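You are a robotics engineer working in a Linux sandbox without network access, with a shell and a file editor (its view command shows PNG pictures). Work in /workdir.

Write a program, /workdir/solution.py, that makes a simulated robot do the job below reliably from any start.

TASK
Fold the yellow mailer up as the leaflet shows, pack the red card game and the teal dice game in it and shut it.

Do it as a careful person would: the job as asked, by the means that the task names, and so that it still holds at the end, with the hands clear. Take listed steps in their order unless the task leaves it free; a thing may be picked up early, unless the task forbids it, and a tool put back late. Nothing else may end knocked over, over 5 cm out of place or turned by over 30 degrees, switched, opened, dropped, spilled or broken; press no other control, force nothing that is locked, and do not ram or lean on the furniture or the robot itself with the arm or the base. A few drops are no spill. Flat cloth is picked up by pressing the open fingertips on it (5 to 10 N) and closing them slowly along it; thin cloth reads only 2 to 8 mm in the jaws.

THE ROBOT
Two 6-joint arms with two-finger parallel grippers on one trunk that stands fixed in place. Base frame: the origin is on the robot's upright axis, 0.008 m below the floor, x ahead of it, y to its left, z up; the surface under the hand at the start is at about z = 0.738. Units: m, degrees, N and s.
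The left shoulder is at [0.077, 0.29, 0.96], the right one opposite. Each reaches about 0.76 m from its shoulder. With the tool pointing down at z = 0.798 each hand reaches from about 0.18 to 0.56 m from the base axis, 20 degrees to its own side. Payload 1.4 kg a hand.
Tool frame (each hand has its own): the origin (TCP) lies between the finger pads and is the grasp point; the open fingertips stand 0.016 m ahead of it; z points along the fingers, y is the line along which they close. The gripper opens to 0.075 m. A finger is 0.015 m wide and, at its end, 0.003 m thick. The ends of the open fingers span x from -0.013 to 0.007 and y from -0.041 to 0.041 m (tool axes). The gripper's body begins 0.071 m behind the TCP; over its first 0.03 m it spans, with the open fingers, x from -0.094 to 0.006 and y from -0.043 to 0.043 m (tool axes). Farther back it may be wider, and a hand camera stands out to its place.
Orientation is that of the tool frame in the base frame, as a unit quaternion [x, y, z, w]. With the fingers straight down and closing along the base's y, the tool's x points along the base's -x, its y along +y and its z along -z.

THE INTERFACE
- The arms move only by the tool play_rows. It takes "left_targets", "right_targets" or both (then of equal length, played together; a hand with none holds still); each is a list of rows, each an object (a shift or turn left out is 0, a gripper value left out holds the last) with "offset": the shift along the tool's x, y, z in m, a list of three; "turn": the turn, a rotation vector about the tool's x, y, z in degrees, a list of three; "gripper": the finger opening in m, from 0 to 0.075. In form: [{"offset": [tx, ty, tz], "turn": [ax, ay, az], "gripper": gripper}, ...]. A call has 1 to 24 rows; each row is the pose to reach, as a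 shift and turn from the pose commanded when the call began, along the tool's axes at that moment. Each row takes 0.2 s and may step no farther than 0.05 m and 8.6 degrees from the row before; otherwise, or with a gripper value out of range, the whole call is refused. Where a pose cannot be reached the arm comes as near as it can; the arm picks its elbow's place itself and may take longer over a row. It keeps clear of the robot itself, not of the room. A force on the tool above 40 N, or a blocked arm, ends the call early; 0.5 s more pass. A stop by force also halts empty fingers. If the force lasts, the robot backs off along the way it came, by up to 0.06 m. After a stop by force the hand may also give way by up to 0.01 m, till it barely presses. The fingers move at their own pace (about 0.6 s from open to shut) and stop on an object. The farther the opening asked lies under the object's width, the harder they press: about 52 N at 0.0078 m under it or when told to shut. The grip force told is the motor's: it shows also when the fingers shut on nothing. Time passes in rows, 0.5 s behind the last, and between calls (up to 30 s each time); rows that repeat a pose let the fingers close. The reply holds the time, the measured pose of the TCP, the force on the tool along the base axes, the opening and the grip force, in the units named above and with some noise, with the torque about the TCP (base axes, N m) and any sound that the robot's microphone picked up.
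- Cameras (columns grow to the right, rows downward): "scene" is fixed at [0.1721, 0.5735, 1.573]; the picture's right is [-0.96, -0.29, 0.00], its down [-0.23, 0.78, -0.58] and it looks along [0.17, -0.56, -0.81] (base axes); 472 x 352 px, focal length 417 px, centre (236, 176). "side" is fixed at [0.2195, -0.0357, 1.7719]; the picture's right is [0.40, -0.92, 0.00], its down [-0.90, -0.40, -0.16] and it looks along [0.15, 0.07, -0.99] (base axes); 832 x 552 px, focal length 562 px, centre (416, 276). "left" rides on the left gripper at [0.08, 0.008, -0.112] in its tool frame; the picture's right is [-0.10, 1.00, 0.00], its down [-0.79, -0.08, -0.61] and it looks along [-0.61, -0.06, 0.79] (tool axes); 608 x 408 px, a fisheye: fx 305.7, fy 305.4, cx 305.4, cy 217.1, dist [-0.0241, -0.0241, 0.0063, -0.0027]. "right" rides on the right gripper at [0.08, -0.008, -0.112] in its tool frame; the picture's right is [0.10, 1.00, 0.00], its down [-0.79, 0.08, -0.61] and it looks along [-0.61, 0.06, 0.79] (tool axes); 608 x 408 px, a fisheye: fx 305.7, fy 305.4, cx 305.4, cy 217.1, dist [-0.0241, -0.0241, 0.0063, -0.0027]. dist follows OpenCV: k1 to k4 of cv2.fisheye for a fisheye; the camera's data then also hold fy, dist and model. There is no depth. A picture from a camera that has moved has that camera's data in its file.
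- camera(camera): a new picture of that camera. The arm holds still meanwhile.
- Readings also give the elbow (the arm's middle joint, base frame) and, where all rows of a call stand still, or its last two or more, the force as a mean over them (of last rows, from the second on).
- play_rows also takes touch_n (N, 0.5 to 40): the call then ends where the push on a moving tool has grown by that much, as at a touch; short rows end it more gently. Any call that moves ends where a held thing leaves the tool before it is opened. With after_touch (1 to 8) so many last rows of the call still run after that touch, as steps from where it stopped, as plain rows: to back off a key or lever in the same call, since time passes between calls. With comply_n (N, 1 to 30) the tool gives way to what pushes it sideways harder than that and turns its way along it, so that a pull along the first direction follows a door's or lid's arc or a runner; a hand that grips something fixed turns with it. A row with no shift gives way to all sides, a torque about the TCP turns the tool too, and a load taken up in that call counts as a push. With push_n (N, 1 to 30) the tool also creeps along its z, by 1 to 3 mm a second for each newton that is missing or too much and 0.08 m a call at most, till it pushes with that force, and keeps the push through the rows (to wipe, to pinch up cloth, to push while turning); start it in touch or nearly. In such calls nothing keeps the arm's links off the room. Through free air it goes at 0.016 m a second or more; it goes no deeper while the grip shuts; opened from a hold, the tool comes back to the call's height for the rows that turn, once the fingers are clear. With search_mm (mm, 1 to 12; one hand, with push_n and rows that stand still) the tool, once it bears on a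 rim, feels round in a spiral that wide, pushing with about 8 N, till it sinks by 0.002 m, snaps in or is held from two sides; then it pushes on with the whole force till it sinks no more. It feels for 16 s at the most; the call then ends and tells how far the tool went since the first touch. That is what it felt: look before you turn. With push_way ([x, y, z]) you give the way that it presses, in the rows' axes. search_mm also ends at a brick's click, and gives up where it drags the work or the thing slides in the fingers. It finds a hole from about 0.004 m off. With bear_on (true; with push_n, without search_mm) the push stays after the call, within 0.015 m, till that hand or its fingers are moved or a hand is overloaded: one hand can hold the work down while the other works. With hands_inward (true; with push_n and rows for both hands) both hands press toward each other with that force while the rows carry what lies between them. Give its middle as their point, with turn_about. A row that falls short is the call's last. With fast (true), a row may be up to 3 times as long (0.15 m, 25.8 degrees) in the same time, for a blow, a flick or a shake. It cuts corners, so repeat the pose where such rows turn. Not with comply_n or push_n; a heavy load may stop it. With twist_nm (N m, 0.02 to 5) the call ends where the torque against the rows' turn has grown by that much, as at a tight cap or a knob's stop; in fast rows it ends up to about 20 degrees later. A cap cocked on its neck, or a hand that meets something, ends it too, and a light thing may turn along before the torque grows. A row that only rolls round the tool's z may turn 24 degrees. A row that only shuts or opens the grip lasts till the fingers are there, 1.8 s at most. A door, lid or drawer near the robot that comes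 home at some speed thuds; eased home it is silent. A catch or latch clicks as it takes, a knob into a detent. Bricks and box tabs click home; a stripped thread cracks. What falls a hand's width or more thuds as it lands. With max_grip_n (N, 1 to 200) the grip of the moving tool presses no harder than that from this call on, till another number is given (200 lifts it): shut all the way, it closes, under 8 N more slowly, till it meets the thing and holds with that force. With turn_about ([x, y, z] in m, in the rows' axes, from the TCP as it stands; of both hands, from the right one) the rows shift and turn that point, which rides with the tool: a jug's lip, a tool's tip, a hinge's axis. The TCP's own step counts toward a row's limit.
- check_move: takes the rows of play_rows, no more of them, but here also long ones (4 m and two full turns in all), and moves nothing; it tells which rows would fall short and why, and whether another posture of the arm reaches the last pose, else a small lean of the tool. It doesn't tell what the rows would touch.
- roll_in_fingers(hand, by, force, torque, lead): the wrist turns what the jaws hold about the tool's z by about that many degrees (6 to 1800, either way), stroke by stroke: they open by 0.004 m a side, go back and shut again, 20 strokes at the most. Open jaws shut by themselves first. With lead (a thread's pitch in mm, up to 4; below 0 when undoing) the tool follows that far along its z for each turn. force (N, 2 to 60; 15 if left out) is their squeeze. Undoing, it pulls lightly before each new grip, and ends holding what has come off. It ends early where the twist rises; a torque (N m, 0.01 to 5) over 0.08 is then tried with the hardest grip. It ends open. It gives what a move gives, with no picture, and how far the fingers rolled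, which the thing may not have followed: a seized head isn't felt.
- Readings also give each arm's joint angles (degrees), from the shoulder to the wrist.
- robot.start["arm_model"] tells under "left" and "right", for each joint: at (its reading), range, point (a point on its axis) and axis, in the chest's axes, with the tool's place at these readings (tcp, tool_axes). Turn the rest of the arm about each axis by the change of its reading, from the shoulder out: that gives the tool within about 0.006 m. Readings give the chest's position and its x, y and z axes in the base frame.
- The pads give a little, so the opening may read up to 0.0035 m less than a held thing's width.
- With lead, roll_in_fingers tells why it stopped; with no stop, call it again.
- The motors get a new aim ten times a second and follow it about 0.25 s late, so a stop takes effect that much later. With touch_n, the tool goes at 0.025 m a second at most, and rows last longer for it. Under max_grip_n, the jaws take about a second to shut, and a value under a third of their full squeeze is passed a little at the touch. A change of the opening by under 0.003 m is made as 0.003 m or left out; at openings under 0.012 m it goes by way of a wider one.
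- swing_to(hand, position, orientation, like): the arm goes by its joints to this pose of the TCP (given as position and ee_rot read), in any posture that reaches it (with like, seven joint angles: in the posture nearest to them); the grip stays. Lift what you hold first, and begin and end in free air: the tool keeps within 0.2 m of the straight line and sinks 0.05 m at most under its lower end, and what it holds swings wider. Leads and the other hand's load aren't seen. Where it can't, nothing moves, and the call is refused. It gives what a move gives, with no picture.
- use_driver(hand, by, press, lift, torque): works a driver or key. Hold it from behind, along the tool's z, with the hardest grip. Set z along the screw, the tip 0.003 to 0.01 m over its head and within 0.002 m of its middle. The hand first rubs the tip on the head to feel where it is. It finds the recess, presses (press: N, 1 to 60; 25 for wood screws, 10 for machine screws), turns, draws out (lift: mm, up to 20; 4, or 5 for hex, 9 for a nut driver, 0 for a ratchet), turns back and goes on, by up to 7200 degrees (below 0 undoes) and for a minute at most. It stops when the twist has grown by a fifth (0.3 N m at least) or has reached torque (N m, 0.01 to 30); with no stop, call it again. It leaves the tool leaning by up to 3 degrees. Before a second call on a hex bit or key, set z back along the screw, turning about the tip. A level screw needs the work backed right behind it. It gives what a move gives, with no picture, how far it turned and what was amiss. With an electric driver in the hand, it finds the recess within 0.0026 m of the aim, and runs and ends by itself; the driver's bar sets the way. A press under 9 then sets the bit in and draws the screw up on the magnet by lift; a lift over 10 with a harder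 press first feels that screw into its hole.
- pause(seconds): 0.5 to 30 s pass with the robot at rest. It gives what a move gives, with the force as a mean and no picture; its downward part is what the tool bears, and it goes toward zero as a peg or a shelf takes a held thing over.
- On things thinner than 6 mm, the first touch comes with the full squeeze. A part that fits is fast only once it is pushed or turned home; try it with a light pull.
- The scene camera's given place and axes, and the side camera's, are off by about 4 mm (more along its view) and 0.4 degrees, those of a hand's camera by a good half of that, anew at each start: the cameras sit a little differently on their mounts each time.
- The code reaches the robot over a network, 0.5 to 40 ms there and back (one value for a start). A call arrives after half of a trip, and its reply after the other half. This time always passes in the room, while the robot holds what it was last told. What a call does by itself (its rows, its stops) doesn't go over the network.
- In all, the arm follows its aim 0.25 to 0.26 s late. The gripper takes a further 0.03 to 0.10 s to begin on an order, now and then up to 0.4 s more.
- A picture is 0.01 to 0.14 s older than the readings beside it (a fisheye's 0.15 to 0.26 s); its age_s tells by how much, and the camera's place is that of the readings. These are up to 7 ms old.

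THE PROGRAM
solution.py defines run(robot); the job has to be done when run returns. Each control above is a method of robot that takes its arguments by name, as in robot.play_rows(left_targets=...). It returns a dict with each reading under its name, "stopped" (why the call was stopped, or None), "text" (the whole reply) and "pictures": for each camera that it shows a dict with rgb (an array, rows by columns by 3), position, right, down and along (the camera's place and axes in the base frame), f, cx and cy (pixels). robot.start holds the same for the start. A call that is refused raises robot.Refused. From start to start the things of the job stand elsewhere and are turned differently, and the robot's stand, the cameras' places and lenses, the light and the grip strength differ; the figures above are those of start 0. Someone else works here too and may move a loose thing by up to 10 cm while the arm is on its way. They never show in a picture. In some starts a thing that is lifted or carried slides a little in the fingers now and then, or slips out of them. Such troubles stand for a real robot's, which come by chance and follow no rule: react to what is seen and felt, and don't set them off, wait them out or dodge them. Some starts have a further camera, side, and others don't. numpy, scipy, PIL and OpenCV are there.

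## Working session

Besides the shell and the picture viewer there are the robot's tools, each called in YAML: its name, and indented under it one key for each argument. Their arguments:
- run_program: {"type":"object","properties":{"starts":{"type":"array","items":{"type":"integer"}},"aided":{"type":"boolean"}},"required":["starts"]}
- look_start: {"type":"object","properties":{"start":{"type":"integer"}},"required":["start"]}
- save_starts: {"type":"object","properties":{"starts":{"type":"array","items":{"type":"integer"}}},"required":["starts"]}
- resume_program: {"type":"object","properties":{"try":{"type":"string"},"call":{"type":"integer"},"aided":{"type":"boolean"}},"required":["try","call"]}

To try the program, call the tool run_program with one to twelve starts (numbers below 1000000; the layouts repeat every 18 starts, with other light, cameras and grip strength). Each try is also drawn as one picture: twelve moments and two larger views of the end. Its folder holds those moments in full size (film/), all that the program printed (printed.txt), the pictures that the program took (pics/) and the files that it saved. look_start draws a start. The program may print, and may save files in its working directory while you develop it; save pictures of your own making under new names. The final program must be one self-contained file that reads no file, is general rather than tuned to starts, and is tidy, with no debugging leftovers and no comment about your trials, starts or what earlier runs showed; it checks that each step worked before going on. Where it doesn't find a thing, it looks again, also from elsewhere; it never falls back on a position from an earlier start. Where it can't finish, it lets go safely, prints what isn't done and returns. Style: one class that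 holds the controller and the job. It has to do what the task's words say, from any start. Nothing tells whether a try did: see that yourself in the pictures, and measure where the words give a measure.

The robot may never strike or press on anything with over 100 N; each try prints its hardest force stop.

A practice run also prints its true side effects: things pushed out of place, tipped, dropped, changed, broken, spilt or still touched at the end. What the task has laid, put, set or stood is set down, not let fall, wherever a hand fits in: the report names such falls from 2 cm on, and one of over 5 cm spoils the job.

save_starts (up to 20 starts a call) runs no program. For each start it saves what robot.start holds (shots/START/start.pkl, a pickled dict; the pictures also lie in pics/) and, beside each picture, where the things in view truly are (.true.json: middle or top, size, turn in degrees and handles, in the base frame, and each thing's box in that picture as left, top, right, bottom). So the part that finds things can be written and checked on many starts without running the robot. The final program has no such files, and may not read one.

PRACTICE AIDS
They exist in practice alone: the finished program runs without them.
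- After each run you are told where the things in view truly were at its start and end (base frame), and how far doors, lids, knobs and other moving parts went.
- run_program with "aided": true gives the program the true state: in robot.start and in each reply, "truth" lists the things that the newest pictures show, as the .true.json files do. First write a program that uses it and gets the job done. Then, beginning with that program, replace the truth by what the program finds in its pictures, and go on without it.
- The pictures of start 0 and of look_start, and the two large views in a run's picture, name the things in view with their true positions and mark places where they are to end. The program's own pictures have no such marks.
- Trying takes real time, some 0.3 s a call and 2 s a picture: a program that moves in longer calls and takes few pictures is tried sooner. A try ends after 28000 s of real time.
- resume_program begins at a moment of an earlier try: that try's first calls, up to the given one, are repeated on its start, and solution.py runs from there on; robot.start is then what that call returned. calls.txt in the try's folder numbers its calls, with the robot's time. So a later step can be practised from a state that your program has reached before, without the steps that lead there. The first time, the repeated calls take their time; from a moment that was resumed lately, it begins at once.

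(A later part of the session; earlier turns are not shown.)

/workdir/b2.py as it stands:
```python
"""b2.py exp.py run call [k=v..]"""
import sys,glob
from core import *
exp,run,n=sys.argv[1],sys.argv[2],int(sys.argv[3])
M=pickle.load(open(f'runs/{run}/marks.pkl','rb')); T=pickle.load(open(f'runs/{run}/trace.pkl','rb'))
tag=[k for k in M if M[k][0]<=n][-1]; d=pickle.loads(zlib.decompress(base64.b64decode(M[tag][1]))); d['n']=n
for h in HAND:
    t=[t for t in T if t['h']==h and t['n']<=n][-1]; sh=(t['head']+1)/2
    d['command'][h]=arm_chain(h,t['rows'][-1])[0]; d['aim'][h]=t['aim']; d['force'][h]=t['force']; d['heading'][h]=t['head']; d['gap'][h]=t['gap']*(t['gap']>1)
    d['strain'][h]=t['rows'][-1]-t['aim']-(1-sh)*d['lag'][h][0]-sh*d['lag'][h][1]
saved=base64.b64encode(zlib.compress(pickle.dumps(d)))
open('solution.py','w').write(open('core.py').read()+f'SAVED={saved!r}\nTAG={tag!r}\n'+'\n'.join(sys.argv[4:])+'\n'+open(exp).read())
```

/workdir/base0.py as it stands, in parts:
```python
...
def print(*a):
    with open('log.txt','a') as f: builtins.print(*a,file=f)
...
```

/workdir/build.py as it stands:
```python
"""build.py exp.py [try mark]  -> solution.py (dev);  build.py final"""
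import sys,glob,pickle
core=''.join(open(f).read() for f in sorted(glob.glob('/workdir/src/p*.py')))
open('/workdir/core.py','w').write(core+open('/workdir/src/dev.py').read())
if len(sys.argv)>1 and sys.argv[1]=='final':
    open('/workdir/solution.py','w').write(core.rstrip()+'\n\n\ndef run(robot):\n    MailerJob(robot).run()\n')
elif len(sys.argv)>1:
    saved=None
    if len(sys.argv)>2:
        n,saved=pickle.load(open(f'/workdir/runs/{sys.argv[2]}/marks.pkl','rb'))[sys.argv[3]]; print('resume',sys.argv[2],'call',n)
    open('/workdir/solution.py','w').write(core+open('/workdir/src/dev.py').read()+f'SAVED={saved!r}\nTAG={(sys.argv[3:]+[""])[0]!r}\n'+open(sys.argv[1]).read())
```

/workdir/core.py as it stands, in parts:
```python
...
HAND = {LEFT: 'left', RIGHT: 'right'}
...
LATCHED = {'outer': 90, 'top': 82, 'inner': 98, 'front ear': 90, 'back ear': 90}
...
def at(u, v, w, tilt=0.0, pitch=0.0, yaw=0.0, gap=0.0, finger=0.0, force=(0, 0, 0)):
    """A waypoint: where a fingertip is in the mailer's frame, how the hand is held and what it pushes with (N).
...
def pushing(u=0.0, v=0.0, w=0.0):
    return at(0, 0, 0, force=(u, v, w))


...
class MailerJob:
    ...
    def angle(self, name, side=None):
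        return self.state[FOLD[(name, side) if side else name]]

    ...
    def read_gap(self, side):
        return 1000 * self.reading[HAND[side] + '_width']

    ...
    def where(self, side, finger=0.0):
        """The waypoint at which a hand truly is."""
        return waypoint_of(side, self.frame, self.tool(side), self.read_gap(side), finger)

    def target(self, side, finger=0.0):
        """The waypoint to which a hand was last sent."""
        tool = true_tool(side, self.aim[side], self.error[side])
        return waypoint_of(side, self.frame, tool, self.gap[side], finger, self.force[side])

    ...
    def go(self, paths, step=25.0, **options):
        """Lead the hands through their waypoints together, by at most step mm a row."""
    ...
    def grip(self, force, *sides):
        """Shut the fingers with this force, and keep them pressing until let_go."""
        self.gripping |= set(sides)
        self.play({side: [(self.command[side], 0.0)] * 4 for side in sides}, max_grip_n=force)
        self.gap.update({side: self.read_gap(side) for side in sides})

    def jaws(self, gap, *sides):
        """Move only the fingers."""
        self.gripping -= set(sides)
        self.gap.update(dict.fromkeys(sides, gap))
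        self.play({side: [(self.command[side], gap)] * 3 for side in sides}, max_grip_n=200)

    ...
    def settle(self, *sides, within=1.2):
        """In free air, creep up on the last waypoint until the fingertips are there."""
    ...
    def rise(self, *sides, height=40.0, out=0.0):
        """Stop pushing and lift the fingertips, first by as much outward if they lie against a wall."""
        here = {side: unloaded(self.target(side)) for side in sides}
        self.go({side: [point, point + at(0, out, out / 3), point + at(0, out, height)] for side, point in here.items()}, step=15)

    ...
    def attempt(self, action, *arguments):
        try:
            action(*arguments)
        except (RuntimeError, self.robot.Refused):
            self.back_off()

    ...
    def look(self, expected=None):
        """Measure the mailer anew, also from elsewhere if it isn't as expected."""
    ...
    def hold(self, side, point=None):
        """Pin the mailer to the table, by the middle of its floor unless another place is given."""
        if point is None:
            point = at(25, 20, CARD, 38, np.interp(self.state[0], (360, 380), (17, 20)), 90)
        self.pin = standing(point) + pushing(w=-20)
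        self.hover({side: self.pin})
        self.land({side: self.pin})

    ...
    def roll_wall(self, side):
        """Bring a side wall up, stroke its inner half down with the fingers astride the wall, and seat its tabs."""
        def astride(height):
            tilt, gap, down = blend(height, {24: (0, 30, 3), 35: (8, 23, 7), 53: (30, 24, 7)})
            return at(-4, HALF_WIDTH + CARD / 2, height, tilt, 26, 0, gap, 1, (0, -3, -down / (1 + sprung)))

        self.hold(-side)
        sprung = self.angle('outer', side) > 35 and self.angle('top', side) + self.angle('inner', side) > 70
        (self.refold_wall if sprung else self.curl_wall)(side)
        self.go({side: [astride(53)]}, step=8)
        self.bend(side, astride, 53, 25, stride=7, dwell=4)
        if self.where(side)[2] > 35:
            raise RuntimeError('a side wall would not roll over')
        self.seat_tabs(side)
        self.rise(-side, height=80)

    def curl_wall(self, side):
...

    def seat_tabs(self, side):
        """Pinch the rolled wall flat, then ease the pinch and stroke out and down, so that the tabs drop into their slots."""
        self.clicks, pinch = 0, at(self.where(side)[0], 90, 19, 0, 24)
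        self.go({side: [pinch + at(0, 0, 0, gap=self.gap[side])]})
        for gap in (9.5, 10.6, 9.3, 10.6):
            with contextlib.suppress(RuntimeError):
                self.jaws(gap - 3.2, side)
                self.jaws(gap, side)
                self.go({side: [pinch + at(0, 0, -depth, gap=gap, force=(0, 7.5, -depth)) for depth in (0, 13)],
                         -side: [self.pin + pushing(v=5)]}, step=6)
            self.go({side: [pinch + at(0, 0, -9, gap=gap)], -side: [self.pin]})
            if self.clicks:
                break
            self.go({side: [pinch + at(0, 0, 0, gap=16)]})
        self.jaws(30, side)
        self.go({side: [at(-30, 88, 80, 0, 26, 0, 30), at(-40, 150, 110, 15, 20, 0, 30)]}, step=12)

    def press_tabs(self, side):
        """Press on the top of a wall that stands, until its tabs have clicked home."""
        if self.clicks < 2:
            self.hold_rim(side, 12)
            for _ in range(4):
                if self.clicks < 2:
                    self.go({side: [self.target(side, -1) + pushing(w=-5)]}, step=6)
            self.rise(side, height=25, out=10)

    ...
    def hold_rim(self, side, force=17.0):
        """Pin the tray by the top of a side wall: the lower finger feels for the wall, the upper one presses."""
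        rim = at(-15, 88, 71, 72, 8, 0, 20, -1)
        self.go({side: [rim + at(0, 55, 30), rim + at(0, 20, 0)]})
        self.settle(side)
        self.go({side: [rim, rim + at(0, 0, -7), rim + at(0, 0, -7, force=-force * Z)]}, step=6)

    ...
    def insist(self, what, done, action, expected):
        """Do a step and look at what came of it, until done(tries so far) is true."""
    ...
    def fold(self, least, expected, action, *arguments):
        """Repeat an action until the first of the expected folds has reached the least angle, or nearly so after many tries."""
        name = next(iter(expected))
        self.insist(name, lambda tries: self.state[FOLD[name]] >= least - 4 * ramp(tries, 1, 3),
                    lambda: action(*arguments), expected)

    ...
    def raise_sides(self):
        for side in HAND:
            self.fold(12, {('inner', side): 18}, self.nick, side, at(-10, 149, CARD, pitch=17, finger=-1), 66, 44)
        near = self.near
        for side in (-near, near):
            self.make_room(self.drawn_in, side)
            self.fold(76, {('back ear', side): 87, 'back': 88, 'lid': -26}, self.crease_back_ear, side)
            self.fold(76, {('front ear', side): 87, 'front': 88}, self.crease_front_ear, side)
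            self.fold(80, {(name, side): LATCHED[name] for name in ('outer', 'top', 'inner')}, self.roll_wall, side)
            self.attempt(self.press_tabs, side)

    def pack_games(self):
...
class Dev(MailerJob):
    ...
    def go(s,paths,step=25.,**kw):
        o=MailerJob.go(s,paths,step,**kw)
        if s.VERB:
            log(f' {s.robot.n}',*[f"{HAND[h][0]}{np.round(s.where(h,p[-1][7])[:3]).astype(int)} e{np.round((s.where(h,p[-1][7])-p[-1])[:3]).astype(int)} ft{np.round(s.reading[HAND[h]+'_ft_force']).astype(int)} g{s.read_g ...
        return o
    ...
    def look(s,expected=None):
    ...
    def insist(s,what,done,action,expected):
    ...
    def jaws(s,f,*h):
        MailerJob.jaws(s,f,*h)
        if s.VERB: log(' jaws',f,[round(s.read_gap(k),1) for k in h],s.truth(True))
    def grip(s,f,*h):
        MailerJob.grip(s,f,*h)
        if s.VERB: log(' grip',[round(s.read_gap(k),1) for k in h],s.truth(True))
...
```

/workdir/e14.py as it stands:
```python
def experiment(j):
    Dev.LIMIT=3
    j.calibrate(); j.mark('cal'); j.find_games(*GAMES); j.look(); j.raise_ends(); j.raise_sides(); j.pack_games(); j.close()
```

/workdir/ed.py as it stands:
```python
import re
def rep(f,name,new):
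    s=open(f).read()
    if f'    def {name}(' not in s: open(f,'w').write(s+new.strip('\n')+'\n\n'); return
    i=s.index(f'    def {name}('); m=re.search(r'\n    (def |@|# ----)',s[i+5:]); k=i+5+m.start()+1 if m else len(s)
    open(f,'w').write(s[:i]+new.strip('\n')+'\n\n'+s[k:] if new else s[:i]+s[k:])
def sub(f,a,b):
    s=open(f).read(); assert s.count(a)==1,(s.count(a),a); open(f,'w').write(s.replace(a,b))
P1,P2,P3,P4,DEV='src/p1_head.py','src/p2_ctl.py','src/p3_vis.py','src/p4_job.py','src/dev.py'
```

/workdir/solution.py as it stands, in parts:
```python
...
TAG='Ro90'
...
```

```bash
cd /workdir; cat runs/098*/log.txt | cut -c1-200
```

```text
pinch 5 8 [-8.3 85.3 20.6 0.9 23.4 0. ] g9.2 o90.0 t70.3 i109.7 tab 87.38 0
363 heard click, click
down 8 8 [-5.7 86. 19.9 1. 23.9 -0. ] g9.4 o89.7 t80.5 i99.8 tab 87.40 2
down 15 29 [-5.6 86.1 18.4 0.9 23.8 -0. ] g8.7 o89.7 t80.6 i99.8 tab 87.50 2
open [-8.1 85.7 17.1 0.8 23.5 0.1] g15.9 o89.6 t80.7 i98.5 tab 86.27 2
END t 563.2 calls 366 front=88 back=87 lid=-28 Lt=-1 Lfe=-20 Lbe=-38 Ro=90 Rt=81 Ri=99 Rfe=90 M[376 23 739] 2 red[365 346 749] 164 teal[354 -275 750] -86
```

```bash
cd /workdir; cat > /tmp/a.py <<'E'
from ed import *
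rep(P4,'seat_tabs','''
    def seat_tabs(self, side):
        """Pinch the rolled wall flat, then stroke it down in a grip so light that the tabs can drop into their slots."""
        pinch = at(max(self.where(side)[0], -7), 90, 20, 0, 24, 0, 9.5)
        for force in (0, 5, 7.5, 5, 10):
            self.go({side: [np.r_[pinch[:6], self.gap[side], pinch[7:]]]})
            with contextlib.suppress(RuntimeError):
                if force:
                    self.grip(force, side)
                flat = self.read_gap(side) < 10.5
                if not flat:
                    self.jaws(pinch[6] - 3.2, side)
                    self.jaws(pinch[6], side)
                pull = 4 if flat else 7.5
                self.go({side: [pinch + at(0, 0, -0.7 * down, force=(1.5, pull, -down)) for down in (0, 12)],
                         -side: [self.pin + pushing(v=pull - 2.5)]}, step=6)
            self.go({side: [pinch + at(0, 0, -7)], -side: [self.pin]})
            self.jaws(30 if self.clicks else 16, side)
            if self.clicks:
                break
        self.go({side: [at(-30, 88, 80, 0, 26, 0, 30), at(-40, 150, 110, 15, 20, 0, 30)]}, step=12)
        self.rise(-side, height=80)
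''')
rep(P4,'press_tabs','''
    def latch_wall(self, side):
        """For a wall that stands but hasn't clicked: press on its top, and failing that take it between the fingers again."""
        self.hold_rim(side, 12)
        for _ in range(4):
            if not self.clicks:
                self.go({side: [self.target(side, -1) + pushing(w=-5)]}, step=6)
        self.rise(side, height=45, out=10)
        if not self.clicks:
            self.hold(-side)
            self.go({side: [at(-40, 150, 110, 15, 20, 0, 40), at(-20, 90, 80, 0, 26, 0, 40)]})
            self.settle(side, within=2)
            self.go({side: [at(-5, 90, 40, 0, 24, 0, 34)]}, step=8)
            self.seat_tabs(side)
''')
sub(P4,'''        self.seat_tabs(side)
        self.rise(-side, height=80)
''','''        self.seat_tabs(side)
''')
sub(P4,'''            self.fold(80, {(name, side): LATCHED[name] for name in ('outer', 'top', 'inner')}, self.roll_wall, side)
            self.attempt(self.press_tabs, side)
''','''            self.lock_wall(side)

    def lock_wall(self, side):
        """Roll a side wall over its ears, until it is seen to stand and its tabs have been heard to click."""
        def stands():
            return self.angle('outer', side) > 80

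        self.clicks = 0
        self.insist(('outer', side), lambda tries: stands() and (self.clicks or tries > 3),
                    lambda: (self.latch_wall if stands() else self.roll_wall)(side),
                    {(name, side): LATCHED[name] for name in ('outer', 'top', 'inner')})
        if not self.clicks:
            print(f'Not done: the {HAND[side]} wall stands, but its tabs were not heard to click home.')
''')
E
PYTHONPATH=. python /tmp/a.py; cat e15.py; cat > e18.py <<'E'
def experiment(j):
    h=1 if TAG[0]=='L' else -1; Dev.VSTEP=('Ro','Lo')
    j.look({(n,h):LATCHED[n] for n in('outer','top','inner')}); j.lock_wall(h)
E
python build.py; python b2.py e18.py 094_start36 373; sed -n 370,378p runs/094_start36/calls.txt
```

```text
def experiment(j):
    h=LEFT if j.tag[0]=='L' else RIGHT
    Dev.LIMIT=1; j.fold(80,{(n,h):LATCHED[n] for n in('outer','top','inner')},j.roll_wall,h)
370 570.2 s play_rows
371 571.5 s play_rows
372 574.5 s play_rows
373 577.6 s play_rows
374 581.8 s play_rows
375 582.8 s pause
376 582.8 s camera
377 582.9 s camera
378 587.6 s play_rows
```

resume_program:
  try: "094_start36"
  call: 373
  aided: true

```text
start 36: the program ran to its end; ended at 649 s after 43 calls; force stops 0; side effects: none; picture: runs/099_start36/film.png
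truly, at the start (base frame, m): yellow mailer middle [0.271, -0.002, 0.739], turned -89.0 degrees; red card game middle [0.365, 0.346, 0.749], turned 164.0 degrees; yellow mailer inside top [0.275, -0.002, 0.741], turned -89.0 degrees; teal dice game middle [0.354, -0.275, 0.75], turned -86.0 degrees; yellow mailer right outer wall middle [0.273, -0.125, 0.739], turned to 0.0 degrees (shut 90.0, open 0.0); yellow mailer right wall top middle [0.274, -0.158, 0.739], turned to 0.0 degrees (shut 90.0, open 0.0); yellow mailer right back ear middle [0.365, -0.119, 0.739], turned to 0.0 degrees (shut 90.0, open 0.0); yellow mailer right inner wall middle [0.274, -0.191, 0.739], turned to 0.0 degrees (shut 90.0, open 0.0); yellow mailer left outer wall middle [0.268, 0.121, 0.739], turned to 0.0 degrees (shut 90.0, open 0.0); yellow mailer left wall top middle [0.268, 0.153, 0.739], turned to 0.0 degrees (shut 90.0, open 0.0); yellow mailer right front ear middle [0.181, -0.123, 0.739], turned to -0.0 degrees (shut 90.0, open 0.0); yellow mailer back wall middle [0.364, -0.001, 0.739], turned to -0.0 degrees (shut 90.0, open 0.0); yellow mailer left back ear middle [0.361, 0.118, 0.739], turned to 0.0 degrees (shut 90.0, open 0.0); yellow mailer left inner wall middle [0.267, 0.186, 0.739], turned to 0.0 degrees (shut 90.0, open 0.0); yellow mailer right lid wing middle [0.46, -0.103, 0.739], turned to 0.0 degrees (shut 90.0, open 0.0); yellow mailer front wall middle [0.177, -0.004, 0.739], turned to 0.0 degrees (shut 90.0, open 0.0)
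truly, at the end (base frame, m): yellow mailer middle [0.379, 0.023, 0.739], turned -88.0 degrees; red card game middle [0.365, 0.346, 0.749], turned 164.0 degrees; yellow mailer inside top [0.383, 0.023, 0.741], turned -88.0 degrees; teal dice game middle [0.354, -0.275, 0.75], turned -86.0 degrees; yellow mailer right lid wing middle [0.482, -0.077, 0.853], turned to 0.0 degrees (shut 90.0, open 0.0); yellow mailer right wall top middle [0.382, -0.067, 0.799], turned to 80.5 degrees (shut 90.0, open 0.0); yellow mailer left lid wing middle [0.47, 0.13, 0.855], turned to 11.3 degrees (shut 90.0, open 0.0); yellow mailer left front ear middle [0.3, 0.137, 0.767], turned to -19.7 degrees (shut 90.0, open 0.0); yellow mailer right outer wall middle [0.382, -0.071, 0.769], turned to 89.6 degrees (shut 90.0, open 0.0); yellow mailer right inner wall middle [0.382, -0.064, 0.77], turned to 98.7 degrees (shut 90.0, open 0.0); yellow mailer tuck flap middle [0.521, 0.028, 0.928], turned to 0.1 degrees (shut 90.0, open 0.0); yellow mailer lid middle [0.477, 0.026, 0.852], turned to -28.0 degrees (shut 90.0, open 0.0); yellow mailer left inner wall middle [0.372, 0.21, 0.748], turned to 18.0 degrees (shut 90.0, open 0.0); yellow mailer left outer wall middle [0.374, 0.146, 0.739], turned to 0.1 degrees (shut 90.0, open 0.0); yellow mailer left wall top middle [0.373, 0.179, 0.739], turned to -1.0 degrees (shut 90.0, open 0.0); yellow mailer front wall middle [0.314, 0.02, 0.768], turned to 87.8 degrees (shut 90.0, open 0.0)
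truly, parts that move: yellow mailer right outer wall turns from 90 (shut) to 0 (open) degrees: 0 at the start, 0 to 90 on the way, 89.6 at the end; yellow mailer right wall top turns from 90 (shut) to 0 (open) degrees: 0 at the start, 0 to 80.5 on the way, 80.5 at the end; yellow mailer right back ear turns from 90 (shut) to 0 (open) degrees: 0 at the start, 0 to 0 on the way, 0 at the end; yellow mailer right inner wall turns from 90 (shut) to 0 (open) degrees: 0 at the start, 0 to 109.8 on the way, 98.7 at the end; yellow mailer left outer wall turns from 90 (shut) to 0 (open) degrees: 0 at the start, 0 to 0.1 on the way, 0.1 at the end; yellow mailer left wall top turns from 90 (shut) to 0 (open) degrees: 0 at the start, -1 to 0 on the way, -1 at the end; yellow mailer right front ear turns from 90 (shut) to 0 (open) degrees: -0 at the start, -0 to 89.6 on the way, 89.6 at the end; yellow mailer back wall turns from 90 (shut) to 0 (open) degrees: -0 at the start, -0 to 87.6 on the way, 87.6 at the end
```

```bash
cd /workdir; cat runs/099*/log.txt | cut -c1-170
```

```text
377 Ro=90 Rt=82/69! Ri=98/109! 
 378 r[-14 110 73] e[1 2 2] ft[1 -3 4] g20 front=87 back=87 lid=-28 Lt=-1 Li=18 Lfe=-20 Lw=11 M[377 22 739] 2 red[365 346 749] 164 teal[354 -275 750] -86
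 380 r[-13 87 65] e[2 -1 1] ft[2 -1 14] g21 M[377 24 739] 2
 381 r[-14 87 65] e[1 -1 1] ft[2 1 20] g22 
 382 r[-15 87 65] e[0 -1 1] ft[3 0 24] g22 
 383 r[-16 87 65] e[-1 -1 1] ft[5 1 26] g22 
 384 r[-17 87 64] e[-2 -1 0] ft[5 3 32] g23 
 385 r[-17 101 98] e[-2 0 -1] ft[4 2 -4] g20 
 386 l[25 20 90] e[0 0 0] ft[-5 4 1] g0.0 Lbe=-38
 387 l[25 20 44] e[0 0 1] ft[-2 3 4] g0.0 
 388 l[25 20 16] e[0 0 1] ft[1 -1 2] g0.0 
 389 l[24 22 8] e[-1 2 0] ft[-1 1 25] g0.0 
 390 r[-21 88 79] e[-1 -2 -1] ft[-3 -5 0] g41 
 391 r[-2 87 40] e[3 -3 0] ft[-7 -3 2] g35 
 392 r[1 88 20] e[3 -2 0] ft[-1 2 3] g35 
 jaws 6.3 [8.5] 
 jaws 9.5 [10.1] 
STOP 395 r left the
 398 r[2 88 8] e[4 -2 -4] ft[-2 8 13] g9.9 l[22 29 8] e[-3 9 1] ft[-4 -1 30] g0.0 
 399 r[0 85 8] e[2 -5 -5] ft[0 -4 0] g9.7 l[21 26 9] e[-4 6 2] ft[-5 4 28] g0.0 
 jaws 16 [15.6] 
 401 r[-5 86 18] e[-2 -4 -2] ft[1 -2 -4] g16 
 grip [8.7] 
 403 r[-2 87 19] e[1 -3 7] ft[-3 5 20] g8.7 l[21 30 8] e[-4 10 0] ft[-3 2 28] g0.0 
 404 r[-4 86 18] e[-2 -4 5] ft[1 1 0] g8.7 l[21 26 9] e[-4 6 2] ft[-5 5 27] g0.0 
 jaws 16 [15.9] 
 406 r[-5 86 18] e[-2 -4 -2] ft[-2 0 -2] g16 
 grip [9.2] 
408 heard click, click
 408 r[-1 87 12] e[1 -3 0] ft[-5 3 16] g9.4 l[21 29 8] e[-4 9 0] ft[-5 3 30] g0.0 
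 409 r[-3 85 11] e[-1 -5 -2] ft[0 -2 1] g9.2 l[21 26 9] e[-4 6 2] ft[-5 4 28] g0.0 M[378 24 739] 2
 jaws 30 [30.1] front=88
 411 r[-40 150 111] e[0 0 1] ft[4 2 -1] g30 back=88
 412 l[26 19 86] e[1 -1 -2] ft[0 1 -2] g0.0 M[379 23 739] 2
416 Ro=90 
END t 649.0 calls 416 front=88 lid=-28 Lt=-1 Li=18 Lfe=-20 Lw=11 M[379 23 739] 2 red[365 346 749] 164 teal[354 -275 750] -86
```

```bash
cd /workdir && sed -i 's/for force in (0, 5, 7.5, 5, 10):/for force in (0, 7.5, 5, 7.5, 5, 10):/' src/p4_job.py; cp -r src src_099; python build.py e14.py
```

```text
(no output)
```

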